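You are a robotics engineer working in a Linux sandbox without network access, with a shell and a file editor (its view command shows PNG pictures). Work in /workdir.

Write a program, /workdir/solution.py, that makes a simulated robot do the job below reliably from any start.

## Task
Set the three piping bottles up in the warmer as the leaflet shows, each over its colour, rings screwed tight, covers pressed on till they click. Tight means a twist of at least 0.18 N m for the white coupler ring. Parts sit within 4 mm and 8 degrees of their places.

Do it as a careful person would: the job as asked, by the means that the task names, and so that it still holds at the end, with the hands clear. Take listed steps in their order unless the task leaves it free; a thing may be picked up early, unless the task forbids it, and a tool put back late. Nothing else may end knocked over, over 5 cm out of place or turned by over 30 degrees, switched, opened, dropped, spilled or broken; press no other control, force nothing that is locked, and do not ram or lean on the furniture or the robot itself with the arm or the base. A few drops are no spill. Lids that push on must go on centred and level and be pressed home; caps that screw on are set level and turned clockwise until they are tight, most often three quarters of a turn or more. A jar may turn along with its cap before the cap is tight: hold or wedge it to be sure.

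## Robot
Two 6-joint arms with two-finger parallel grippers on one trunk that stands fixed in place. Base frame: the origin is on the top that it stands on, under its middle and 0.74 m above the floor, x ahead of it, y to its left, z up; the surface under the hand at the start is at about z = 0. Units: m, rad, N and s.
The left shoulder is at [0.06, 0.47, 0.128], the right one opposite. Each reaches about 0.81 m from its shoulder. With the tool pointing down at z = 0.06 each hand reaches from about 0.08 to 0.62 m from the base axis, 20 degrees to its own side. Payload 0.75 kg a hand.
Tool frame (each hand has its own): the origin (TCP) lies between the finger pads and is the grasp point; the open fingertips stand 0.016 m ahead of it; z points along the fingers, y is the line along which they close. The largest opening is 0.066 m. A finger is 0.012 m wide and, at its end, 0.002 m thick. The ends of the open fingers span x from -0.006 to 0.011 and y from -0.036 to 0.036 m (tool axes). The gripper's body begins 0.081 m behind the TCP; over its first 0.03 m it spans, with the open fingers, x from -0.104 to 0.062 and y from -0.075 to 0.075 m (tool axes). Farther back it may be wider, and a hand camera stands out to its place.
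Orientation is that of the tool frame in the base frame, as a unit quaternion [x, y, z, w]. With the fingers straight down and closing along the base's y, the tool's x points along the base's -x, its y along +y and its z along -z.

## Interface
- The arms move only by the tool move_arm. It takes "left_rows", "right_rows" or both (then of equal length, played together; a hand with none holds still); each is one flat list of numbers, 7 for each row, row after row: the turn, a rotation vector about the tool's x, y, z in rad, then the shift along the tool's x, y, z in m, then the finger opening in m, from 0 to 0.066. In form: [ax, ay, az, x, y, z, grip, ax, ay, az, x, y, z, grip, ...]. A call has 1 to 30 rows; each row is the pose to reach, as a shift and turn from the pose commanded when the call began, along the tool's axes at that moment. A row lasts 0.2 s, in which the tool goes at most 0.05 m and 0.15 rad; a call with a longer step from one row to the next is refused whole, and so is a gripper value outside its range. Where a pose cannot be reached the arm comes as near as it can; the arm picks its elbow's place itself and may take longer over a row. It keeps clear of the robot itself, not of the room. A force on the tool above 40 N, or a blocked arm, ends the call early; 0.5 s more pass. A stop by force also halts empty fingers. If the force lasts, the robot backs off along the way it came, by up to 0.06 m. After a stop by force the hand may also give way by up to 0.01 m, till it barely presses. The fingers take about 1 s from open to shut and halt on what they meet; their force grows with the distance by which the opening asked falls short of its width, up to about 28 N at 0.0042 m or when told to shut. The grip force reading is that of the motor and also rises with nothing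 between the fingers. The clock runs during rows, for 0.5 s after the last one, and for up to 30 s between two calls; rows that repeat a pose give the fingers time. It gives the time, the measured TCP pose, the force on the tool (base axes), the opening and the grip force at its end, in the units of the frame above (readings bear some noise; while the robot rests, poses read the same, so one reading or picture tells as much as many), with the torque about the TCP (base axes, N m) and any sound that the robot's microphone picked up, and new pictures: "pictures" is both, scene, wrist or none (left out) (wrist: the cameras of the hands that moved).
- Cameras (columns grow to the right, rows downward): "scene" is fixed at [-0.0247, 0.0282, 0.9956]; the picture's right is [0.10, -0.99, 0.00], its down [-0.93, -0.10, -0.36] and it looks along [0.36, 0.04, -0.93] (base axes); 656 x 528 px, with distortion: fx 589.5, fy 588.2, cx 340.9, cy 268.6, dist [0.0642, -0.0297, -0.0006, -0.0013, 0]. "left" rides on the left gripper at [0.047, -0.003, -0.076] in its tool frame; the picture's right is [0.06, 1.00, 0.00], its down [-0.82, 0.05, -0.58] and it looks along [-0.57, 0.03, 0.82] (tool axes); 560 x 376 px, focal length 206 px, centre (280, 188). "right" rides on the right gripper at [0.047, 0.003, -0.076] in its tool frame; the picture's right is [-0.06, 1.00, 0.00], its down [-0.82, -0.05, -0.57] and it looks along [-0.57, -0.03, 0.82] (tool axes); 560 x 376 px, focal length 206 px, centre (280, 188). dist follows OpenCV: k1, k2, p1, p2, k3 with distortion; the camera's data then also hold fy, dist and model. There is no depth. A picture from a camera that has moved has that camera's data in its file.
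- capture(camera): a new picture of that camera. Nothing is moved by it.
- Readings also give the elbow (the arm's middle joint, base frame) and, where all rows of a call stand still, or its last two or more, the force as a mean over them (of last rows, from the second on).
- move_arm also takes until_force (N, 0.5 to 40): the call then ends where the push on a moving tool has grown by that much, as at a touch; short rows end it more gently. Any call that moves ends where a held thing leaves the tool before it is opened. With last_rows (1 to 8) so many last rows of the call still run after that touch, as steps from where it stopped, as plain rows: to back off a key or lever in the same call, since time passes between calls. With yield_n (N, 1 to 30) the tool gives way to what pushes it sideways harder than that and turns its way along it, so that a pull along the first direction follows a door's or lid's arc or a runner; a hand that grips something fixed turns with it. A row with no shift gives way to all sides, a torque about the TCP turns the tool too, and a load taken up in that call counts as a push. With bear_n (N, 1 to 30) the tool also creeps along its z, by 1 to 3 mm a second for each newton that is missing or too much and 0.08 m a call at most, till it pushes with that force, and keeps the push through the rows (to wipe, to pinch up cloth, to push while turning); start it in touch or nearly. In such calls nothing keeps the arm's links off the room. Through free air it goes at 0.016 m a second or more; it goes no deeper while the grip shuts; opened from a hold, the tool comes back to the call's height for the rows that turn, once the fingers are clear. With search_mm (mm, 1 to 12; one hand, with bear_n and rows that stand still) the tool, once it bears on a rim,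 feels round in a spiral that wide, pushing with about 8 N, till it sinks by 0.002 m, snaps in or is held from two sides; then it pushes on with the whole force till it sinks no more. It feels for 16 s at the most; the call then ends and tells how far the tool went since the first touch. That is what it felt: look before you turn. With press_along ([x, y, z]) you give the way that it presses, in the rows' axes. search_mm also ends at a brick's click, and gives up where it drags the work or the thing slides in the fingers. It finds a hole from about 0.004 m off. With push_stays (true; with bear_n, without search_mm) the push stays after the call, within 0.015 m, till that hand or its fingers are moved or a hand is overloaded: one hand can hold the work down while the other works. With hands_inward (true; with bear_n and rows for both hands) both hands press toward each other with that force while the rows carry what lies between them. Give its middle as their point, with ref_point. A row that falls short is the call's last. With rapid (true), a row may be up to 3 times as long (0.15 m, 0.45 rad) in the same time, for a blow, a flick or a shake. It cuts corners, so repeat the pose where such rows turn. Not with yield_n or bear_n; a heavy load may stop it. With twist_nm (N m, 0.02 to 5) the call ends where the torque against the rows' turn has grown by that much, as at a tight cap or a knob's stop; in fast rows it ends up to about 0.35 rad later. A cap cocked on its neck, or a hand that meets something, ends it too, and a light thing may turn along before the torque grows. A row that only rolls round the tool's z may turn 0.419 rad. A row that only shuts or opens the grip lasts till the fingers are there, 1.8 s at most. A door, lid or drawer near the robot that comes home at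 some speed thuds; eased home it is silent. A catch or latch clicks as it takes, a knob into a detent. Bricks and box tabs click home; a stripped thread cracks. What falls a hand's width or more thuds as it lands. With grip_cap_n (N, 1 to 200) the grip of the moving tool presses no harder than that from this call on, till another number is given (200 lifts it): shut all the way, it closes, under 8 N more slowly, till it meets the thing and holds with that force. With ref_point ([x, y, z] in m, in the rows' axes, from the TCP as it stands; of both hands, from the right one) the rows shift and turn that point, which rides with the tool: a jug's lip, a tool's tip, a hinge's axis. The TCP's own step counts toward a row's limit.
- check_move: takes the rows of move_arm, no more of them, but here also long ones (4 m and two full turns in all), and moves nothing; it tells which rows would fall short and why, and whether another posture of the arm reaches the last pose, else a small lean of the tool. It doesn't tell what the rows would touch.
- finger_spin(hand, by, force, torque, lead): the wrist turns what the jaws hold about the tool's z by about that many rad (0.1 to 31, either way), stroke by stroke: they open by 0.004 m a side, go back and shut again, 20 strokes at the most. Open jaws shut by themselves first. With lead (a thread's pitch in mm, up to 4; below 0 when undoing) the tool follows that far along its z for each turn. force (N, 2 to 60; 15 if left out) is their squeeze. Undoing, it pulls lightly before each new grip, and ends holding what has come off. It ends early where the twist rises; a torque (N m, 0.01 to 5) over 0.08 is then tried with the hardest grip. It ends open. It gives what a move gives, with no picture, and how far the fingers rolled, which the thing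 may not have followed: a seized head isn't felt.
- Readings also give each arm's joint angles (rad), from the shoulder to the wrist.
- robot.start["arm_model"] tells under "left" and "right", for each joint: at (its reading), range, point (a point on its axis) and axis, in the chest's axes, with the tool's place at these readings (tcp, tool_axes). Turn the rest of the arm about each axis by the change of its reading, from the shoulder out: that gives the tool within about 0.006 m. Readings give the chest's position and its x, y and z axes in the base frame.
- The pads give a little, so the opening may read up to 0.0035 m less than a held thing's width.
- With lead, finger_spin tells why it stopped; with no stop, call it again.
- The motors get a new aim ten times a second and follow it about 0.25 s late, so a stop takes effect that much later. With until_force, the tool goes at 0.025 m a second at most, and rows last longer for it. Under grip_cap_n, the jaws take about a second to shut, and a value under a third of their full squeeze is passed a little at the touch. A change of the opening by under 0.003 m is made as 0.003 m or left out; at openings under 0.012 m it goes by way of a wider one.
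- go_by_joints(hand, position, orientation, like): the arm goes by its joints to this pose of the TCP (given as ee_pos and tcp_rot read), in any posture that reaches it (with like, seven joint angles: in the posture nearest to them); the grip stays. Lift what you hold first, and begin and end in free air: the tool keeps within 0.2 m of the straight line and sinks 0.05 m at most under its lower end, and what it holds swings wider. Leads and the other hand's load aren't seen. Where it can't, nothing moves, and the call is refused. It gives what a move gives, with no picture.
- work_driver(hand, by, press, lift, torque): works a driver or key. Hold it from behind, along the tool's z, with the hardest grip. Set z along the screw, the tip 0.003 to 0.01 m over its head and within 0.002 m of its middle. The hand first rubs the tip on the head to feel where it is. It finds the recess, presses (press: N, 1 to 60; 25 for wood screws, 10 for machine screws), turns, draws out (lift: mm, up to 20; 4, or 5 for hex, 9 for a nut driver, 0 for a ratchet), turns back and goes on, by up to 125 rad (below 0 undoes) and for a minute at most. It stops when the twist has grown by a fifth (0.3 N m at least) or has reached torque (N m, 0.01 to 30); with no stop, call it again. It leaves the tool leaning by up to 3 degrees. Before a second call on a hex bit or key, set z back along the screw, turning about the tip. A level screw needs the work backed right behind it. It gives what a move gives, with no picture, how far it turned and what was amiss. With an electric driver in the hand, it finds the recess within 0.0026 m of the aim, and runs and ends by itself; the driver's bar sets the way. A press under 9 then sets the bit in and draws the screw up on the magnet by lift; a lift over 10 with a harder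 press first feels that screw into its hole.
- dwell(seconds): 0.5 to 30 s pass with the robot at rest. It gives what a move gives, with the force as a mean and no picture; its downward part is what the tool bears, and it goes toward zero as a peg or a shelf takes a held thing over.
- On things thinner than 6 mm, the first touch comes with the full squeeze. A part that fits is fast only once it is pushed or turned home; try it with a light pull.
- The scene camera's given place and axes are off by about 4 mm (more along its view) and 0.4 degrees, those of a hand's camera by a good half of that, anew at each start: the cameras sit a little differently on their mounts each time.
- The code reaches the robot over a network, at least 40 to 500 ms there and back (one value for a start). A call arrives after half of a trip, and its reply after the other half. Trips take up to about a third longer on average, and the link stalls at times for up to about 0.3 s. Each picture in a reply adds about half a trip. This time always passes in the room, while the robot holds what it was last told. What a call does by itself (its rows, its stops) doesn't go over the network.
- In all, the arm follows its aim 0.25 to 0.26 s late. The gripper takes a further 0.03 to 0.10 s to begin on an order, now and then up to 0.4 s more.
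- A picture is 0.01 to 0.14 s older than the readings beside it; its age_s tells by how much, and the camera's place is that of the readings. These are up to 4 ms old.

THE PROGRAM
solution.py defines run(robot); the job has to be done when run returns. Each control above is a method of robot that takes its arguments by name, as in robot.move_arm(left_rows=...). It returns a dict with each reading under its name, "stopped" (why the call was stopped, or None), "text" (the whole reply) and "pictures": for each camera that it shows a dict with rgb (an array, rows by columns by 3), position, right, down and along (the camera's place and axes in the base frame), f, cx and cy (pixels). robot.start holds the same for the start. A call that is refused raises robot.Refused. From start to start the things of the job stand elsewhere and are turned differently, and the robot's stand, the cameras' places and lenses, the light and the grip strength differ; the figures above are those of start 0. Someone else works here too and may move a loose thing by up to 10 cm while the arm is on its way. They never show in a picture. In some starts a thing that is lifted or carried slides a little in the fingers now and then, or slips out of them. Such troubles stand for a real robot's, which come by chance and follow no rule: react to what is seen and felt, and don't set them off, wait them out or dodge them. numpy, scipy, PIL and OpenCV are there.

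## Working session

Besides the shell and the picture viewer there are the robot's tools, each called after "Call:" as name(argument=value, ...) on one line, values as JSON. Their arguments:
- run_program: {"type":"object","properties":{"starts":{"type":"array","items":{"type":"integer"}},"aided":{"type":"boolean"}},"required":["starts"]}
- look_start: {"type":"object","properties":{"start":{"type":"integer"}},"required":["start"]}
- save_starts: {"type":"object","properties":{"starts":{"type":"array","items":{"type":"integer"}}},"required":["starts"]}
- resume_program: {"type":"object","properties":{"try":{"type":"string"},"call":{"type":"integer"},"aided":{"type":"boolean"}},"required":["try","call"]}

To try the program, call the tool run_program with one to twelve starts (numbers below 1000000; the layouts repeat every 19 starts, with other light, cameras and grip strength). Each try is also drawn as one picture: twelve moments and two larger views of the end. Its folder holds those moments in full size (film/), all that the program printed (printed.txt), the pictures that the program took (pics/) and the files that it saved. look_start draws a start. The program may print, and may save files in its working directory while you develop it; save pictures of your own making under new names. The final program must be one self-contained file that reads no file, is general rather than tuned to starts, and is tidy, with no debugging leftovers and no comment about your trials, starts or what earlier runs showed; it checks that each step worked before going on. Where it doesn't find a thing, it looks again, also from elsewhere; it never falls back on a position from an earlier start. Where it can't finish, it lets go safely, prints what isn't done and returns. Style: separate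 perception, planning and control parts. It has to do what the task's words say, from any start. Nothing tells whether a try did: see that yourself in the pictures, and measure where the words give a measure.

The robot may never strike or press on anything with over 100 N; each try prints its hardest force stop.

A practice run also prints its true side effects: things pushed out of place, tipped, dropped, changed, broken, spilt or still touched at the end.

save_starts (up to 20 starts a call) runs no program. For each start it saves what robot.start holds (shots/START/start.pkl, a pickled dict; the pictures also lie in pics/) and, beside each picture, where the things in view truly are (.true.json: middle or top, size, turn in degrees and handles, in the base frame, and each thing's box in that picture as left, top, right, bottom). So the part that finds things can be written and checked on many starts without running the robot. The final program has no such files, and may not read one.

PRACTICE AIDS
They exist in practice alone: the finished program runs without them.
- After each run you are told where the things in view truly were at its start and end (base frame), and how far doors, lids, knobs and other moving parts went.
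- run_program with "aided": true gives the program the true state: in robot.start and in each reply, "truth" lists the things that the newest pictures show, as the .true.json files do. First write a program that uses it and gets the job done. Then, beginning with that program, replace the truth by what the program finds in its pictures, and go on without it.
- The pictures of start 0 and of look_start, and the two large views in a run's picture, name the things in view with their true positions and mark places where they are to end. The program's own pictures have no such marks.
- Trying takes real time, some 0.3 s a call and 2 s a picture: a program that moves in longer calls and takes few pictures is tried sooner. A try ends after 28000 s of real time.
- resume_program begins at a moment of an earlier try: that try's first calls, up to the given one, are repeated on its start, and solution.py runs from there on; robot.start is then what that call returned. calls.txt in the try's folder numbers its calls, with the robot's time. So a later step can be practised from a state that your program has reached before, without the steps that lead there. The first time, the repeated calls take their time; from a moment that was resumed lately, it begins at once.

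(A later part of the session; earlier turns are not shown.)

```bash
cd /workdir && cat src/10_geometry.py src/20_shapes.py
```

```text
import copy
import functools
import itertools
from dataclasses import dataclass, field

import cv2
import numpy as np
from scipy.spatial.transform import Rotation

# ----------------------------------------------------------------------------
# Geometry
# ----------------------------------------------------------------------------
X, Y, Z = np.eye(3)
TOOL_DOWN = np.diag([-1.0, 1.0, -1.0])


def unit(v):
    v = np.asarray(v, float)
    return v / np.maximum(np.linalg.norm(v, axis=-1, keepdims=True), 1e-12)


def length(v):
    return float(np.linalg.norm(v))


def wrap(angle, period=2 * np.pi):
    return (angle + period / 2) % period - period / 2


def rotation(vector):
    return cv2.Rodrigues(np.asarray(vector, float))[0]


def rotation_vector(matrix):
    return Rotation.from_matrix(matrix).as_rotvec()


def turn_between(a, b):
    """The least rotation that takes direction a to direction b."""
    axis = np.cross(a, b)
    return rotation(unit(axis) * np.arctan2(length(axis), np.dot(a, b)))


def heading(angle):
    return np.array([np.cos(angle), np.sin(angle), 0.0])


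def tool_axes(yaw, pitch=0.0, roll=0.0):
    """Fingers down, the camera facing `yaw`; pitch leans them forward, roll to the left."""
    return rotation(Z * yaw) @ rotation(X * roll) @ rotation(-Y * pitch) @ TOOL_DOWN


@dataclass(frozen=True)
class Pose:
    R: np.ndarray
    p: np.ndarray

    def __matmul__(self, other):
        return Pose(self.R @ other.R, self.R @ other.p + self.p)

    def __call__(self, points):
        return np.asarray(points, float) @ self.R.T + self.p

    @property
    def inverse(self):
        return Pose(self.R.T, -self.R.T @ self.p)

    @property
    def yaw(self):
        return float(np.arctan2(self.R[1, 0], self.R[0, 0]))

    def shifted(self, offset):
        return Pose(self.R, self.p + offset)

    def turned(self, vector, about=None):
        turn = rotation(vector)
        about = self.p if about is None else about
        return Pose(turn @ self.R, about + turn @ (self.p - about))

    def toward(self, other, share):
        turn = rotation_vector(other.R @ self.R.T)
        return Pose(rotation(turn * share) @ self.R, self.p + (other.p - self.p) * share)

    def gap_to(self, other):
        return length(other.p - self.p), length(rotation_vector(other.R @ self.R.T))


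UNMOVED = Pose(np.eye(3), np.zeros(3))


def upright(x, y, z=0.0, yaw=0.0):
    return Pose(rotation(Z * yaw), np.array([x, y, z], float))


def lying(centre, yaw, shape):
    """The pose of a shape on its side, its top end pointing along `yaw`."""
    return Pose(rotation(Z * yaw) @ rotation(Y * np.pi / 2), centre - heading(yaw) * shape.height / 2)


class Arm:
    """Kinematics of one arm. Its angles count about +z and +y of the arm stretched upward."""

    JOINTS = [0, 1, 3, 4, 5, 6]

    def __init__(self, start, side):
        model = start["arm_model"][side]
        at, points, axes, limits = (np.array(model[key], float)[self.JOINTS]
                                    for key in ("at", "point", "axis", "range"))
        mirror = np.sign(axes[0, 2])
        self.signs = np.array([mirror, 1, 1, mirror, 1, mirror])
        self.limits = np.sort(limits * self.signs[:, None], axis=1)
        self.shoulder = points[1] + start["chest position"]
        upper = points[2] - points[1]
        self.upper = length(upper)
        self.crank = np.arccos(upper[2] / self.upper) * np.sign(
            upper @ heading(at[0] * mirror)) - at[1]
        self.fore = length(points[4] - points[2])
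        self.hand = length(model["tcp"] - points[4])

    def angles(self, reading):
        return np.array(reading, float)[self.JOINTS] * self.signs

    def links(self, q):
        """Elbow, wrist and the tool's pose."""
        out, slope = heading(q[0]), q[1] + q[2]
        elbow = self.shoulder + self.upper * (
            out * np.sin(q[1] + self.crank) + Z * np.cos(q[1] + self.crank))
        wrist = elbow + self.fore * (out * np.sin(slope) + Z * np.cos(slope))
        axes = (rotation(Z * q[0]) @ rotation(Y * slope) @ rotation(Z * q[3])
                @ rotation(Y * q[4]) @ rotation(Z * q[5]))
        return elbow, wrist, Pose(axes, wrist + self.hand * axes[:, 2])

    def pose(self, q):
        return self.links(q)[2]

    def twists(self, q, point):
        """How a point that rides with the tool shifts and turns for each joint, a column each."""
        elbow, wrist, tool = self.links(q)
        across, fore = heading(q[0] + np.pi / 2), unit(wrist - elbow)
        axes = np.array([Z, across, across, fore, rotation(fore * q[3]) @ across, tool.R[:, 2]])
        pivots = np.array([self.shoulder, self.shoulder, elbow, wrist, wrist, wrist])
        return np.hstack([np.cross(axes, point - pivots), axes]).T

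    def solve(self, pose, spare=0.004):
        """The angles for a tool pose, elbow up and wrist bent down; None if out of reach."""
        v = pose.p - self.hand * pose.R[:, 2] - self.shoulder
        span = length(v)
        if not 0.17 < span < self.upper + self.fore - spare:
            return None
        swing = np.arctan2(v[1], v[0])
        bend = np.arccos((span ** 2 - self.upper ** 2 - self.fore ** 2)
                         / (2 * self.upper * self.fore))
        lean = np.arccos(v[2] / span) - np.arctan2(
            self.fore * np.sin(bend), self.upper + self.fore * np.cos(bend))
        rest = rotation(-Y * (lean + bend)) @ rotation(-Z * swing) @ pose.R
        q = np.array([swing, lean - self.crank, bend + self.crank,
                      np.arctan2(rest[1, 2], rest[0, 2]), np.arccos(np.clip(rest[2, 2], -1, 1)),
                      np.arctan2(rest[2, 1], -rest[2, 0])])
        inside = (q > self.limits[:, 0] + 0.03) & (q < self.limits[:, 1] - 0.03)
        return q if inside.all() and q[4] > 0.15 else None


# ----------------------------------------------------------------------------
# Shapes of the things and of the fingers
# ----------------------------------------------------------------------------
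# What a colour does across an edge, going outward: lightness, blueness, greenness.
ANY = (0.0, 0.0, 0.0)
OFF_DARK = (1.0, 0.0, 0.0)
OFF_LIGHT = (-1.0, 0.0, 0.0)
OFF_WHITE = (-0.7, -0.7, 0.0)
OFF_STEEL = (0.0, -1.0, 0.0)
OFF_BLACK = (0.85, -0.5, 0.0)


def edge(points, tangents, outward, change):
    """Outline samples, one to a row: point, tangent, outward direction, colour change."""
    points = np.atleast_2d(points)
    return np.hstack([np.broadcast_to(np.asarray(part, float), points.shape)
                      for part in (points, tangents, outward, change)])


def straight_edge(a, b, outward, change, spacing, trim=0.0):
    a, b = np.asarray(a, float), np.asarray(b, float)
    span = length(b - a)
    count = max(2, int((span - 2 * trim) / spacing))
    shares = (trim + (np.arange(count) + 0.5) / count * (span - 2 * trim)) / span
    return edge(a + shares[:, None] * (b - a), unit(b - a), outward, change)


def circle(centre, radius, change, spacing):
    turn = np.linspace(0, 2 * np.pi, max(12, int(2 * np.pi * radius / spacing)), endpoint=False)
    out = np.c_[np.cos(turn), np.sin(turn), 0 * turn]
    return edge(centre + out * radius, np.cross(Z, out), out, change)


def box_distance(points, centre, half):
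    over = np.abs(points - centre) - half
    return np.linalg.norm(np.maximum(over, 0), axis=-1) + np.minimum(over.max(-1), 0)


def box_corners(centre, half):
    return np.array(list(itertools.product((-1, 1), repeat=3))) * half + centre


def box_outline(eye, centre, half, rounding, change, spacing, creases=False):
    """The silhouette of a box with rounded edges, with the creases of its top if asked."""
    centre, core = np.asarray(centre, float), np.asarray(half) - rounding
    axes, parts = np.eye(3), []
    for along, (i, j) in enumerate(((1, 2), (0, 2), (0, 1))):
        for si, sj in itertools.product((-1, 1), repeat=2):
            corner = centre + si * core[i] * axes[i] + sj * core[j] * axes[j]
            sight = eye - corner
            facing = int(si * sight[i] > rounding) + int(sj * sight[j] > rounding)
            if facing == 0 or (facing == 2 and not (creases and along != 2)):
                continue
            side = unit(np.cross(axes[along], sight))
            side *= np.sign(side @ (si * axes[i] + sj * axes[j])) or 1
            middle, reach = corner + rounding * side, core[along] * axes[along]
            parts.append(straight_edge(middle - reach, middle + reach, side,
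                                       change if facing == 1 else ANY, spacing, spacing / 2))
    return parts


@dataclass(frozen=True)
class Turned:
    """A body of revolution about z, given by (radius, height) pairs from its foot up."""
    profile: tuple
    rims: tuple
    flanks: tuple
    bore: tuple = (0.0, 0.0, 0.0)
    spacing: float = 0.0015

    @property
    def height(self):
        return self.profile[-1][1]

    @property
    def radius(self):
        return max(r for r, _ in self.profile)

    def hull(self):
        ring = np.exp(2j * np.pi * np.arange(16) / 16)
        return np.array([(r * c.real, r * c.imag, z) for r, z in self.profile for c in ring])

    def distance(self, points):
        r, z = np.hypot(points[..., 0], points[..., 1]), points[..., 2]
        radii, heights = np.array(self.profile).T
        side = r - np.interp(z, heights, radii)
        end = np.maximum(heights[0] - z, z - heights[-1])
        return np.hypot(np.maximum(side, 0), np.maximum(end, 0)) + np.minimum(np.maximum(side, end), 0)

    def hides(self, points):
        radius, low, high = self.bore
        hollow = ((np.hypot(points[..., 0], points[..., 1]) < radius + 2e-4)
                  & (points[..., 2] > low) & (points[..., 2] < high))
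        return (self.distance(points) < -2e-4) & ~hollow

    def outline(self, eye):
        parts = [circle(Z * z, r, change, self.spacing) for r, z, change in self.rims]
        for (r0, z0), (r1, z1), change in self.flanks:
            grazing = (r0 + (r1 - r0) / (z1 - z0) * (eye[2] - z0)) / np.hypot(eye[0], eye[1])
            if abs(grazing) < 0.95:
                for sign in (-1, 1):
                    out = heading(np.arctan2(eye[1], eye[0]) + sign * np.arccos(grazing))
                    parts.append(straight_edge(out * r0 + Z * z0, out * r1 + Z * z1, out,
                                               change, self.spacing))
        return np.vstack(parts)


RING = Turned(profile=((0.0185, 0.0), (0.0185, 0.016)),
              rims=((0.0185, 0.016, OFF_LIGHT), (0.0098, 0.016, OFF_DARK), (0.0185, 0.0, OFF_WHITE)),
              flanks=(((0.0185, 0.0), (0.0185, 0.016), OFF_WHITE),),
              bore=(0.0098, -1.0, 1.0))
TIP = Turned(profile=((0.009, 0.0), (0.009, 0.006), (0.0127, 0.006), (0.0127, 0.0075),
                      (0.0093, 0.0075), (0.0093, 0.018), (0.0067, 0.018), (0.0024, 0.041)),
             rims=((0.0127, 0.0075, OFF_STEEL), (0.0093, 0.018, OFF_STEEL), (0.0024, 0.041, OFF_STEEL)),
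             flanks=(((0.0067, 0.018), (0.0024, 0.041), ANY), ((0.0093, 0.0075), (0.0093, 0.018), ANY)),
             spacing=0.001)
COVER = Turned(profile=((0.0098, 0.0), (0.0098, 0.022), (0.0078, 0.026)),
               rims=((0.0098, 0.0, OFF_BLACK), (0.0078, 0.026, OFF_BLACK)),
               flanks=(((0.0098, 0.0), (0.0098, 0.022), OFF_BLACK),
                       ((0.0098, 0.022), (0.0078, 0.026), OFF_BLACK)),
               spacing=0.001)
NECK = Turned(profile=((0.0129, 0.073), (0.0129, 0.092)),
              rims=((0.0129, 0.092, OFF_WHITE), (0.0098, 0.092, OFF_DARK),
                    (0.0129, 0.073, ANY), (0.0098, 0.073, ANY)),
              flanks=(((0.0129, 0.075), (0.0129, 0.092), ANY),),
              bore=(0.0098, 0.0, 1.0))


class BottleShape:
    """A square bottle with rounded edges and a round neck."""
    centre, half, rounding = np.array([0, 0, 0.0365]), np.array([0.02, 0.02, 0.0365]), 0.005
    height, radius = NECK.height, 0.026
    hull = np.vstack([box_corners(centre, half - 0.002), NECK.hull])

    def distance(self, points):
        body = box_distance(points, self.centre, self.half - self.rounding) - self.rounding
        return np.minimum(body, NECK.distance(points))

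    def hides(self, points):
        body = box_distance(points, self.centre, self.half - self.rounding) - self.rounding
        return (body < -3e-4) | NECK.hides(points)

    def outline(self, eye):
        return np.vstack(box_outline(eye, self.centre, self.half, self.rounding, ANY, 0.002)
                         + [NECK.outline(eye)])


class WarmerShape:
    """A box with three square sockets along x; the colour labels are on its -y side."""
    centre, half = np.array([0, 0, 0.023]), np.array([0.12, 0.042, 0.023])
    height, radius = 0.046, 0.127
    pitch, socket, floor = 0.075, 0.021, 0.014
    hull = box_corners(centre, half)

    def distance(self, points):
        return box_distance(points, self.centre, self.half)

    def hides(self, points):
        across = np.abs(points[..., 0] - self.pitch * np.round(points[..., 0] / self.pitch).clip(-1, 1))
        hollow = (np.maximum(across, np.abs(points[..., 1])) < self.socket + 3e-4) & (
            points[..., 2] > self.floor - 3e-4)
        return (self.distance(points) < -3e-4) & ~hollow

    def outline(self, eye):
        parts = box_outline(eye, self.centre, self.half, 0.0, OFF_BLACK, 0.004, creases=True)
        for slot, out in itertools.product((-1, 0, 1), (X, Y, -X, -Y)):
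            middle = X * slot * self.pitch + Z * self.height + out * self.socket
            reach = np.cross(Z, out) * self.socket
            parts.append(straight_edge(middle - reach, middle + reach, out, ANY, 0.003, 0.002))
        return np.vstack(parts)


class BlockShape:
    """The wooden nozzle block, with three holes along x."""
    centre, half = np.array([0, 0, 0.007]), np.array([0.075, 0.022, 0.007])
    height, radius, pitch = 0.014, 0.078, 0.05
    hull = box_corners(centre, half)

    def distance(self, points):
        return box_distance(points, self.centre, self.half)

    def hides(self, points):
        return self.distance(points) < -3e-4

    def outline(self, eye):
        holes = [circle(X * k * self.pitch + Z * self.height, 0.009, OFF_DARK, 0.002) for k in (-1, 0, 1)]
        return np.vstack(box_outline(eye, self.centre, self.half, 0.0, ANY, 0.004) + holes)


class LeafletShape:
    """A card that leans back on its stand; its printed side looks along -y."""
    width, depth, height, radius, lean = 0.42, 0.193, 0.265, 0.235, 0.5
    hull = np.array([(x, y, z) for x in (-0.21, 0.21) for y, z in ((-0.0965, 0), (0.0965, 0), (0.048, 0.265))])

    def distance(self, points):
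        face = points[..., 2] * np.sin(self.lean) - (points[..., 1] + self.depth / 2) * np.cos(self.lean)
        return np.maximum(face, box_distance(points, Z * self.height / 2,
                                             np.array([self.width, self.depth, self.height]) / 2))

    def hides(self, points):
        return self.distance(points) < -3e-4

    def outline(self, eye):
        left_foot, _, left_top, right_foot, _, right_top = self.hull
        return np.vstack([straight_edge(a, b, out, OFF_WHITE, 0.006) for a, b, out in (
            (left_foot, right_foot, -Z), (left_foot, left_top, -X), (right_foot, right_top, X))])


BOTTLE, WARMER, BLOCK, LEAFLET = BottleShape(), WarmerShape(), BlockShape(), LeafletShape()
CAMERA_POST = Turned(profile=((0.055, 0.0), (0.055, 0.03), (0.025, 0.035), (0.025, 0.7)), rims=(), flanks=())
ARM_FOOT = Turned(profile=((0.11, 0.0), (0.11, 0.025), (0.065, 0.03), (0.065, 0.17)), rims=(), flanks=())


class Fingers:
    """The fingers in the tool frame. The corners are those of the +y finger with the jaws shut."""
    TIP_NEAR, TIP_FAR = (0.0083, 0.0, 0.016), (-0.002, 0.0, 0.016)
    BACK_END, BACK_ROOT = (0.0083, 0.0017, 0.016), (0.0175, 0.0236, -0.033)
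    FAR_ROOT = (-0.025, 0.006, -0.051)
    BLADE = (TIP_NEAR, TIP_FAR, BACK_END, BACK_ROOT, FAR_ROOT, (0.0185, 0.0057, -0.0376),
             (-0.0206, 0.007, -0.059), (0.018, 0.007, -0.058))
    KNUCKLE = ((0.027, 0.0058, -0.044), (0.027, 0.027, -0.044), (0.026, 0.027, -0.055),
               (0.018, 0.035, -0.06), (0.018, 0.035, -0.075), (-0.015, 0.007, -0.075),
               (-0.0206, 0.007, -0.059), (0.0185, 0.0057, -0.0376), (0.018, 0.027, -0.038))

    def __init__(self, gap):
        self.gap = gap

    def corners(self, corners, side):
        return (np.array(corners) + Y * self.gap / 2) * (1, side, 1)

    def hulls(self):
        return [self.corners(part, side) for part in (self.BLADE, self.KNUCKLE) for side in (-1, 1)]

    def skin(self):
        """Points all over both fingers."""
        z = np.r_[0.016:-0.02:-0.005, -0.026:-0.08:-0.01]
        stations = (-0.075, -0.05, -0.033, 0.016)
        x_low, x_high, y_low, y_high = (np.interp(z, stations, values) for values in (
            (-0.02, -0.025, -0.019, -0.004), (0.027, 0.027, 0.018, 0.009),
            (0.007, 0.006, 0.005, 0.0), (0.035, 0.028, 0.024, 0.002)))
        x_middle = (x_low + x_high) / 2
        points = np.vstack([np.c_[x, y, z] for x in (x_low, x_middle, x_high) for y in (y_low, y_high)])
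        return np.vstack([self.corners(points, side) for side in (-1, 1)])

    def hides(self, points):
        return np.zeros(points.shape[:-1], bool)

    def outline(self, eye):
        parts = []
        for side in (-1, 1):
            near, far, end, root, far_root = self.corners(
                (self.TIP_NEAR, self.TIP_FAR, self.BACK_END, self.BACK_ROOT, self.FAR_ROOT), side)
            parts += [straight_edge(near, far, -side * Y, OFF_DARK, 0.0006, 0.001),
                      straight_edge(end, end + 0.85 * (root - end), X, OFF_DARK, 0.0015, 0.002),
                      straight_edge(far, far + 0.9 * (far_root - far), -X, OFF_DARK, 0.002, 0.002)]
        return np.vstack(parts)


@functools.cache
def finger_skin(gap):
    return Fingers(gap).skin()


def gripper_body():
    """Points over the gripper's body and the camera brackets, in the tool frame."""
    x, y = np.linspace(-0.104, 0.062, 9), np.linspace(-0.075, 0.075, 8)
    face = np.array(list(itertools.product(x, y)))
    rim = face[np.isin(face[:, 0], x[[0, -1]]) | np.isin(face[:, 1], y[[0, -1]])]
    return np.vstack([np.c_[layer, np.full(len(layer), z)]
                      for layer, z in ((face, -0.081), (rim, -0.111), (rim * 0.85, -0.145))])


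GRIPPER_BODY = gripper_body()


class Assembly:
    """Some placed shapes as one. Parts meet many backgrounds there, so any edge of theirs will do."""

    def __init__(self, members, frame):
        self.members = [(shape, frame.inverse @ pose) for shape, pose in members]

    def hides(self, points):
        return np.any([shape.hides(pose.inverse(points)) for shape, pose in self.members], axis=0)

    def outline(self, eye):
        parts = []
        for shape, pose in self.members:
            point, tangent, outward, change = np.hsplit(shape.outline(pose.inverse(eye)), 4)
            parts.append(edge(pose(point), tangent @ pose.R.T, outward @ pose.R.T,
                              change if shape is WARMER else ANY))
        return np.vstack(parts)


LOOSE, DOUBTFUL, SET, FAST = "loose", "not seated", "not fastened", "fast"


@dataclass(eq=False)
class Thing:
    kind: str
    shape: object
    pose: Pose
    colour: str = ""
    state: str = LOOSE

    @property
    def centre(self):
        return self.pose(Z * self.shape.height / 2)

    @property
    def name(self):
        return f"{self.colour} {self.kind}".strip()


def distance_to(points, things):
    """Each point's distance from the nearest of some things; exact only where it is small."""
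    least = np.full(points.shape[:-1], 0.1)
    low, high = points.reshape(-1, 3).min(0), points.reshape(-1, 3).max(0)
    for thing in things:
        hull = thing.pose(thing.shape.hull)
        if (hull.min(0) < high + 0.06).all() and (hull.max(0) > low - 0.06).all():
            least = np.minimum(least, thing.shape.distance(thing.pose.inverse(points)))
    return least
```

```bash
cd /workdir && cat src/30_fitting.py src/40_calibration.py src/50_finding.py
```

```text
# ----------------------------------------------------------------------------
# Perception: pictures, and fitting a shape's outline to their edges
# ----------------------------------------------------------------------------
COLOUR_AXES = np.array([[1 / 3, 1 / 3, 1 / 3], [-1, 0, 1], [-0.5, 1, -0.5]])


def tones(rgb):
    """Lightness, blueness and greenness on a log scale; shade changes the first alone."""
    return np.log(np.maximum(rgb, 0) + 10) @ COLOUR_AXES.T


class Picture:
    """A picture with its camera; a hand's picture also keeps the arm's readings."""

    def __init__(self, data, side=None, reading=None, gap=None):
        self.side, self.reading, self.gap = side, reading, gap
        self.rgb = np.asarray(data["rgb"], np.uint8)
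        self.smooth = cv2.GaussianBlur(self.rgb.astype(np.float32), (0, 0), 0.6)
        axes = np.array([data["right"], data["down"], data["along"]], float).T
        self.pose = Pose(Rotation.from_matrix(axes).as_matrix(), np.array(data["position"], float))
        self.focal = np.array([data["f"], data.get("fy", data["f"])], float)
        self.middle = np.array([data["cx"], data["cy"]], float) - 0.5
        self.lens = np.array(data.get("dist", np.zeros(5)), float)
        self.hidden = np.zeros(self.rgb.shape[:2], np.uint8)

    def scale(self, points):
        """Pixels to the metre at some points."""
        return self.focal[0] / np.linalg.norm(points - self.pose.p, axis=-1)

    def unmasked(self):
        twin = copy.copy(self)
        twin.hidden = np.zeros_like(self.hidden)
        return twin

    def distort(self, xy):
        if not self.lens.any():
            return xy
        k1, k2, p1, p2, k3 = self.lens
        x, y = xy[..., 0], xy[..., 1]
        rr = np.minimum(x * x + y * y, 1.2)
        radial = 1 + rr * (k1 + rr * (k2 + rr * k3))
        return np.stack([x * radial + 2 * p1 * x * y + p2 * (rr + 2 * x * x),
                         y * radial + p1 * (rr + 2 * y * y) + 2 * p2 * x * y], -1)

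    def project(self, points):
        local = self.pose.inverse(points)
        return self.distort(local[..., :2] / np.maximum(local[..., 2:], 0.004)) * self.focal + self.middle

    def ray(self, pixels):
        seen = (np.asarray(pixels, float) - self.middle) / self.focal
        xy = seen
        for _ in range(5):
            xy = xy + seen - self.distort(xy)
        return np.concatenate([xy, np.ones_like(xy[..., :1])], -1) @ self.pose.R.T

    def at_height(self, pixels, z):
        ray = self.ray(pixels)
        return self.pose.p + ray * (z - self.pose.p[2]) / np.minimum(ray[..., 2:], -1e-3)

    def silhouette(self, points, grow=0):
        """The mask of the convex hull of some points, as far as it is in front of the camera."""
        mask, depth = np.zeros_like(self.hidden), self.pose.inverse(points)[:, 2] - 0.01
        front, back = points[depth > 0], points[depth <= 0]
        if len(front):
            shares = depth[depth > 0, None] / (depth[depth > 0, None] - depth[depth <= 0])
            cuts = front[:, None] + shares[..., None] * (back - front[:, None])
            pixels = self.project(np.vstack([front, cuts.reshape(-1, 3)]))
            corners = cv2.convexHull((pixels * 8).round().astype(np.int32))
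            cv2.fillConvexPoly(mask, corners, 1, shift=3)
            if grow:
                cv2.polylines(mask, [corners], True, 1, 2 * grow + 1, shift=3)
        return mask

    def shows(self, pixels, border=3):
        rows, columns = self.hidden.shape
        u, v = pixels[..., 0].round().astype(int), pixels[..., 1].round().astype(int)
        inside = (u >= border) & (u < columns - border) & (v >= border) & (v < rows - border)
        return inside & (self.hidden[v.clip(0, rows - 1), u.clip(0, columns - 1)] == 0)

    def sample(self, pixels, image=None):
        pixels = np.asarray(pixels, np.float32).reshape(-1, pixels.shape[-2], 2) if pixels.ndim != 3 \
            else pixels.astype(np.float32)
        return cv2.remap(self.smooth if image is None else image, pixels[..., 0], pixels[..., 1],
                         cv2.INTER_LINEAR, borderMode=cv2.BORDER_REPLICATE)

    def against_wood(self):
        """The picture's three tones less those of the wooden top around each pixel."""
        shade = tones(self.smooth).astype(np.float32)
        small = cv2.resize(shade, None, fx=0.25, fy=0.25, interpolation=cv2.INTER_AREA)
        pixels = np.indices(small.shape[:2])[::-1].transpose(1, 2, 0) * 4 + 1.5
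        ground, shown = self.at_height(pixels, 0), self.shows(pixels, 0)
        top = shown & (np.abs(ground[..., 0] - 0.32) < 0.3) & (np.abs(ground[..., 1]) < 0.55)
        samples = small[top if top.sum() > 50 else shown]
        wood = np.median(samples[samples[:, 1] <= np.median(samples[:, 1])], axis=0)
        for spread, tolerance in ((20, 0.22), (6, 0.15)):
            alike = np.exp(-0.5 * (((small - wood)[..., 1:] / (tolerance, 0.06)) ** 2).sum(-1)) * shown
            wood = ((cv2.GaussianBlur(small * alike[..., None], (0, 0), spread) + 0.02 * wood)
                    / (cv2.GaussianBlur(alike, (0, 0), spread)[..., None] + 0.02))
        shade -= cv2.resize(wood.astype(np.float32), shade.shape[1::-1])
        return shade.transpose(2, 0, 1).astype(np.float16)


@dataclass
class Outline:
    """The samples of a shape's outline that a picture should show."""
    points: np.ndarray
    pixels: np.ndarray
    normals: np.ndarray
    changes: np.ndarray


def visible_outline(picture, shape, pose, others=()):
    samples = shape.outline(pose.inverse(picture.pose.p))
    points = pose(samples[:, :3])
    pixels = picture.project(points)
    keep = np.zeros(len(points), bool)
    keep[np.unique((pixels / 1.4).round() @ (1, 1e4), return_index=True)[1]] = True
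    keep &= picture.shows(pixels) & (picture.pose.inverse(points)[:, 2] > 0.01)
    samples, points, pixels = samples[keep], points[keep], pixels[keep]
    steps = np.r_[0.001, np.arange(0.002, 0.02, 0.002), np.arange(0.02, 0.17, 0.005)]
    sight = points[:, None] + unit(picture.pose.p - points)[:, None] * steps[:, None]
    keep = np.ones(len(points), bool)
    for body, place in [(shape, pose), *others]:
        keep &= ~body.hides(place.inverse(sight)).any(1)
    samples, points, pixels = samples[keep], points[keep], pixels[keep]
    tangents = unit(picture.project(points + 1e-4 * samples[:, 3:6] @ pose.R.T) - pixels)
    normals = tangents[:, ::-1] * (1, -1)
    outward = picture.project(points + 1e-4 * samples[:, 6:9] @ pose.R.T) - pixels
    normals *= np.where((normals * outward).sum(1) < 0, -1, 1)[:, None]
    return Outline(samples[:, :3], pixels, normals, samples[:, 9:])


def edge_evidence(step, changes):
    """How well colour steps (samples by places by 3) agree with the expected changes: 0 to 1."""
    known = changes.any(1)[:, None]
    size = np.where(known, np.maximum((step * changes[:, None]).sum(-1), 0), np.linalg.norm(step, axis=-1))
    return size ** 2 / (size ** 2 + 0.14 ** 2)


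def edges_near(picture, outline, reach):
    """The edges along each sample's normal: their offsets in pixels, and their evidence."""
    offsets = np.arange(-reach - 1.5, reach + 1.6, 0.5)
    line = outline.pixels[:, None] + offsets[:, None] * outline.normals[:, None]
    beside = (outline.normals[:, ::-1] * (1, -1))[:, None]
    colours = sum(picture.sample(line + k * beside) for k in (-1, 0, 1)) / 3
    slope = np.linalg.norm(colours[:, 2:] - colours[:, :-2], axis=-1)
    before, peak, after = slope[:, 1:-3], slope[:, 2:-2], slope[:, 3:-1]
    crest = (peak > before) & (peak >= after)
    fine = 0.25 * (before - after) / np.minimum(before - 2 * peak + after, -1e-6)
    shade = tones(colours)
    evidence = edge_evidence(shade[:, 6:] - shade[:, :-6], outline.changes)
    return offsets[3:-3] + fine * crest, evidence * crest * picture.shows(line[:, 3:-3], 1)


@dataclass
class Fit:
    pose: Pose
    score: float
    count: int
    information: np.ndarray = None


def fit_shape(picture, shape, guess, slack, reach=6.0, others=(), pivot=None, axes=None, start=None):
    """Moves a shape till its outline lies on the picture's edges.

    slack: how far the guess may be off, as three shifts along and three turns about `axes`,
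    the turns taken about `pivot`. The score is the share of the outline that found its edge.
    """
    axes = np.eye(3) if axes is None else axes
    pivot = guess.p if pivot is None else pivot
    slack = np.maximum(np.asarray(slack, float), 1e-6)
    pose, fit = start or guess, Fit(guess, 0.0, 0)
    for band in [reach / 2 ** k for k in range(6) if reach / 2 ** k > 2] + [2.0, 2.0]:
        outline = visible_outline(picture, shape, pose, others)
        if len(outline.points) < 8:
            return Fit(guess, 0.0, 0)
        offsets, evidence = edges_near(picture, outline, np.ceil(band * 1.3))
        for width in (band / 2, band / 2, band / 3, band / 4):
            points = pose(outline.points)
            pixels = picture.project(points)
            here = ((pixels - outline.pixels) * outline.normals).sum(1)
            weights = evidence * np.exp(-0.5 * ((offsets - here[:, None]) / width) ** 2)
            mass = weights.sum(1)
            miss = (weights * offsets).sum(1) / (mass + 1e-9) - here
            trust = mass / (mass + 0.25) / width ** 2 / 3
            centre = (pose @ guess.inverse)(pivot)
            gradient = np.stack([((picture.project(points + 1e-4 * axis) - pixels) * outline.normals).sum(1)
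                                 for axis in np.eye(3)], 1) / 1e-4
            jacobian = np.hstack([gradient @ axes, np.cross(points - centre, gradient) @ axes])
            moved = np.r_[(centre - pivot) @ axes, rotation_vector(pose.R @ guess.R.T) @ axes]
            information = jacobian.T @ (jacobian * trust[:, None])
            step = np.linalg.solve(information + np.diag(slack ** -2),
                                   jacobian.T @ (trust * miss) - moved / slack ** 2)
            pose = pose.turned(axes @ step[3:], centre).shifted(axes @ step[:3])
        near = np.abs(offsets - here[:, None]) < 1.2
        fit = Fit(pose, float((evidence * near).max(1).mean()), len(points), information)
    return fit


def best_shift(picture, shape, pose, radius, others=()):
    """The picture shift, up to `radius` pixels, that best lays an outline on edges, and its score."""
    outline = visible_outline(picture, shape, pose, others)
    if len(outline.points) < 8:
        return np.zeros(2), 0.0
    chosen = slice(None, None, max(1, len(outline.points) // 90))
    pixels, normals, changes = outline.pixels[chosen], outline.normals[chosen], outline.changes[chosen]
    stride = max(1.5, radius / 14)
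    steps = np.arange(-radius, radius + 0.1, stride)
    shifts = np.array(list(itertools.product(steps, steps)))
    shifts = shifts[np.linalg.norm(shifts, axis=1) <= radius]
    image = tones(cv2.GaussianBlur(picture.rgb.astype(np.float32), (0, 0), stride / 2)).astype(np.float32)
    places = pixels[:, None] + shifts
    across = normals[:, None] * stride
    beside = across[..., ::-1] * (1, -1)
    step = picture.sample(places + across, image) - picture.sample(places - across, image)
    drift = picture.sample(places + beside, image) - picture.sample(places - beside, image)
    straight = np.clip(1 - np.linalg.norm(drift, axis=-1) / (np.linalg.norm(step, axis=-1) + 1e-6), 0, 1)
    shown = picture.shows(places)
    scores = np.where(shown, edge_evidence(step / 2, changes) * straight, 0.15).mean(0)
    best = np.argmax(scores * (1 - 0.15 * (shifts ** 2).sum(1) / radius ** 2))
    return shifts[best], float(scores[best])


# ----------------------------------------------------------------------------
# Perception: calibrating the arms and their cameras on the fingers and the warmer
# ----------------------------------------------------------------------------
SIDES = ("left", "right")


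def read_pose(reply, side):
    return Pose(Rotation.from_quat(reply[side + "_tcp_rot"]).as_matrix(),
                np.array(reply[side + "_ee_pos"], float))


def free_twists(axes, pivot, point):
    """How a point shifts and turns for shifts along, and turns about, three axes through a pivot."""
    return np.block([[axes, np.cross(axes.T, point - pivot).T], [np.zeros((3, 3)), axes]])


@dataclass
class Sighting:
    """Where a hand's picture shows the fingers or the warmer, in the camera's frame."""
    side: str
    reading: np.ndarray
    of_fingers: bool
    seen: Pose
    weight: np.ndarray


class Calibration:
    """Each arm's joint offsets and camera mount, and the warmer's place, by robust least squares."""

    OFFSET_SPREAD = (0.015, 0.008, 0.008, 0.04, 0.03, 0.03)
    MOUNT_SPREAD = (0.0025, 0.0025, 0.0025, 0.005, 0.005, 0.005)
    SPREAD = np.array((OFFSET_SPREAD + MOUNT_SPREAD) * 2 + (1.0, 1.0, 3.0))
    NOISE = np.diag(np.array([0.0005] * 3 + [0.002] * 3) ** 2)
    OFFSETS = {"left": slice(0, 6), "right": slice(12, 18)}
    MOUNTS = {"left": slice(6, 12), "right": slice(18, 24)}
    PLACE = slice(24, 27)

    def __init__(self, start):
        self.arms = {side: Arm(start, side) for side in SIDES}
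        self.given = {side: read_pose(start, side).inverse @ Picture(start["pictures"][side]).pose
                      for side in SIDES}
        self.scene = Picture(start["pictures"]["scene"]).pose
        self.state = np.zeros(27)
        self.information = np.diag(self.SPREAD ** -2)
        self.sightings = []

    def offsets(self, side):
        return self.state[self.OFFSETS[side]]

    def mount(self, side):
        """The camera's pose in the tool frame."""
        change = self.state[self.MOUNTS[side]]
        return self.given[side].turned(change[3:]).shifted(change[:3])

    def tool(self, picture):
        return self.arms[picture.side].pose(picture.reading + self.offsets(picture.side))

    def place(self, picture):
        """Gives a picture its camera's pose."""
        picture.pose = self.tool(picture) @ self.mount(picture.side) if picture.side else self.scene
        return picture

    @property
    def warmer(self):
        x, y, yaw = self.state[self.PLACE]
        return upright(x, y, 0, yaw)

    @warmer.setter
    def warmer(self, pose):
        self.state[self.PLACE] = *pose.p[:2], pose.yaw

    def jacobian(self, side, q, of_fingers=False):
        """How the miss between a sighting and what is expected shrinks with each unknown."""
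        tool = self.arms[side].pose(q)
        point = tool.p if of_fingers else self.warmer.p
        jacobian = np.zeros((6, 27))
        jacobian[:, self.MOUNTS[side]] = -free_twists(tool.R, tool(self.mount(side).p), point)
        if not of_fingers:
            jacobian[:, self.OFFSETS[side]] = -self.arms[side].twists(q, point)
            jacobian[[0, 1, 5], self.PLACE] = np.eye(3)
        return jacobian

    def note(self, picture, of_fingers, fit):
        weight = np.linalg.solve(np.eye(6) + fit.information @ self.NOISE, fit.information)
        seen = picture.pose.inverse @ fit.pose
        self.sightings.append(Sighting(picture.side, picture.reading, of_fingers, seen, weight))

    def solve(self):
        for tolerance in (1e4, 1e3, 100, 30, 12, 12, 12):
            self.information = np.diag(self.SPREAD ** -2)
            pull = -self.information @ self.state
            for sighting in self.sightings:
                side = sighting.side
                q = sighting.reading + self.offsets(side)
                tool = self.arms[side].pose(q)
                seen = tool @ self.mount(side) @ sighting.seen
                expected = tool if sighting.of_fingers else self.warmer
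                miss = np.r_[seen.p - expected.p, rotation_vector(seen.R @ expected.R.T)]
                weight = sighting.weight / (1 + miss @ sighting.weight @ miss / tolerance)
                jacobian = self.jacobian(side, q, sighting.of_fingers)
                self.information = self.information + jacobian.T @ weight @ jacobian
                pull += jacobian.T @ weight @ miss
                sighting.miss = miss, miss @ sighting.weight @ miss  #dev
            self.state = self.state + np.linalg.solve(self.information, pull)

    def see_fingers(self, picture):
        tool, camera = self.tool(picture), picture.pose.p
        fit = fit_shape(picture.unmasked(), Fingers(picture.gap), tool, [0.003] * 3 + [0.006] * 3,
                        reach=10, pivot=camera)
        if fit.score > 0.6:
            shift = free_twists(np.eye(3), tool.p, camera)
            fit.information = shift.T @ fit.information @ shift
            self.note(picture, True, fit)

    def see_warmer(self, picture, things, radius):
        """Looks for the warmer within `radius` pixels of where it is expected."""
        guess = self.warmer
        others = occluders(picture, Thing("warmer", WARMER, guess), things)
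        pixel = picture.project(guess(WARMER.centre))
        shift = best_shift(picture, WARMER, guess, radius, others)[0]
        aim = turn_between(unit(picture.ray(pixel)), unit(picture.ray(pixel + shift)))
        fit = fit_shape(picture, WARMER, guess.turned(rotation_vector(aim), picture.pose.p),
                        [0.01] * 3 + [0.06] * 3, reach=8 if radius > 10 else 4, others=others)
        if fit.score > 0.6 and fit.count > 50:
            self.note(picture, False, fit)

    def align_scene(self, picture, things):
        """Shifts the scene camera so that it sees the warmer where the hands do."""
        warmer = Thing("warmer", WARMER, self.warmer)
        fit = measure(picture, warmer, things, 0.03)
        if fit.score > 0.6:
            self.scene = self.scene.shifted(warmer.centre - fit.pose(WARMER.centre))

    def count(self, side):
        return sum(sighting.side == side and not sighting.of_fingers for sighting in self.sightings)


# ----------------------------------------------------------------------------
# Perception: measuring a thing that is about where it is expected
# ----------------------------------------------------------------------------
def occluders(picture, thing, things):
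    """The shapes that may stand between the camera and a thing."""
    sight = np.linspace(thing.centre, picture.pose.p, 40)
    return [(other.shape, other.pose) for other in things if other is not thing
            and other.shape.distance(other.pose.inverse(sight)).min() < thing.shape.radius + 0.02]


def measure(picture, thing, things, search, lift=0.0015, tilt=0.008, spin=0.1):
    """Fits a thing that may lie `search` metres from its pose, on the same level."""
    others, centre = occluders(picture, thing, things), thing.centre
    pixel = picture.project(centre)
    scale = picture.focal[0] / length(centre - picture.pose.p)
    shift = best_shift(picture, thing.shape, thing.pose, max(3.0, search * scale), others)[0]
    start = thing.pose.shifted(picture.at_height(pixel + shift, centre[2]) - centre)
    return fit_shape(picture, thing.shape, start, (0.004, 0.004, lift, tilt, tilt, spin),
                     reach=min(8.0, 3.0 + 0.0015 * scale), others=others, pivot=start(Z * thing.shape.height / 2))


def register(picture, shape, pose, pivot, radius, slack, others=()):
    """Fits a shape that may show up to `radius` metres beside its pose, across the line of sight."""
    pixel, scale = picture.project(pivot), picture.scale(pivot)
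    shift = best_shift(picture, shape, pose, max(3.0, radius * scale), others)[0]
    offset = unit(picture.ray(pixel + shift)) - unit(picture.ray(pixel))
    offset *= length(pivot - picture.pose.p)
    return fit_shape(picture, shape, pose.shifted(offset), slack, reach=min(8.0, 3.0 + 0.0015 * scale),
                     others=others, pivot=pivot + offset)


class Track:
    """The middle of a resting thing, from the sight lines of pictures taken on the way to it."""

    def __init__(self, middle):
        self.information = np.diag(np.array([0.02, 0.02, 0.0025]) ** -2)
        self.middle = middle

    def add(self, camera, seen):
        along = np.outer(*[unit(seen - camera)] * 2)
        weight = (np.eye(3) - along) / 0.0004 ** 2 + along / (0.025 * length(seen - camera)) ** 2
        self.information = np.linalg.inv(np.linalg.inv(self.information) + np.eye(3) * 0.0004 ** 2) + weight
        self.middle = self.middle + np.linalg.solve(self.information, weight @ (seen - self.middle))


def measure_held(picture, shape, tool, hold, pad, slide, swing, swings=(0.0,)):
    """Fits a part between the fingers, where it can slide along the pads and swing between them."""
    guess, pivot = tool @ hold, tool(pad)
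    fits = [fit_shape(picture, shape, guess, (slide, 0.0004, slide, 0.01, swing, 0.01), reach=3 + slide * 2500,
                      pivot=pivot, axes=tool.R, start=guess.turned(tool.R[:, 1] * angle, pivot)) for angle in swings]
    return max(fits, key=lambda fit: fit.score)
```

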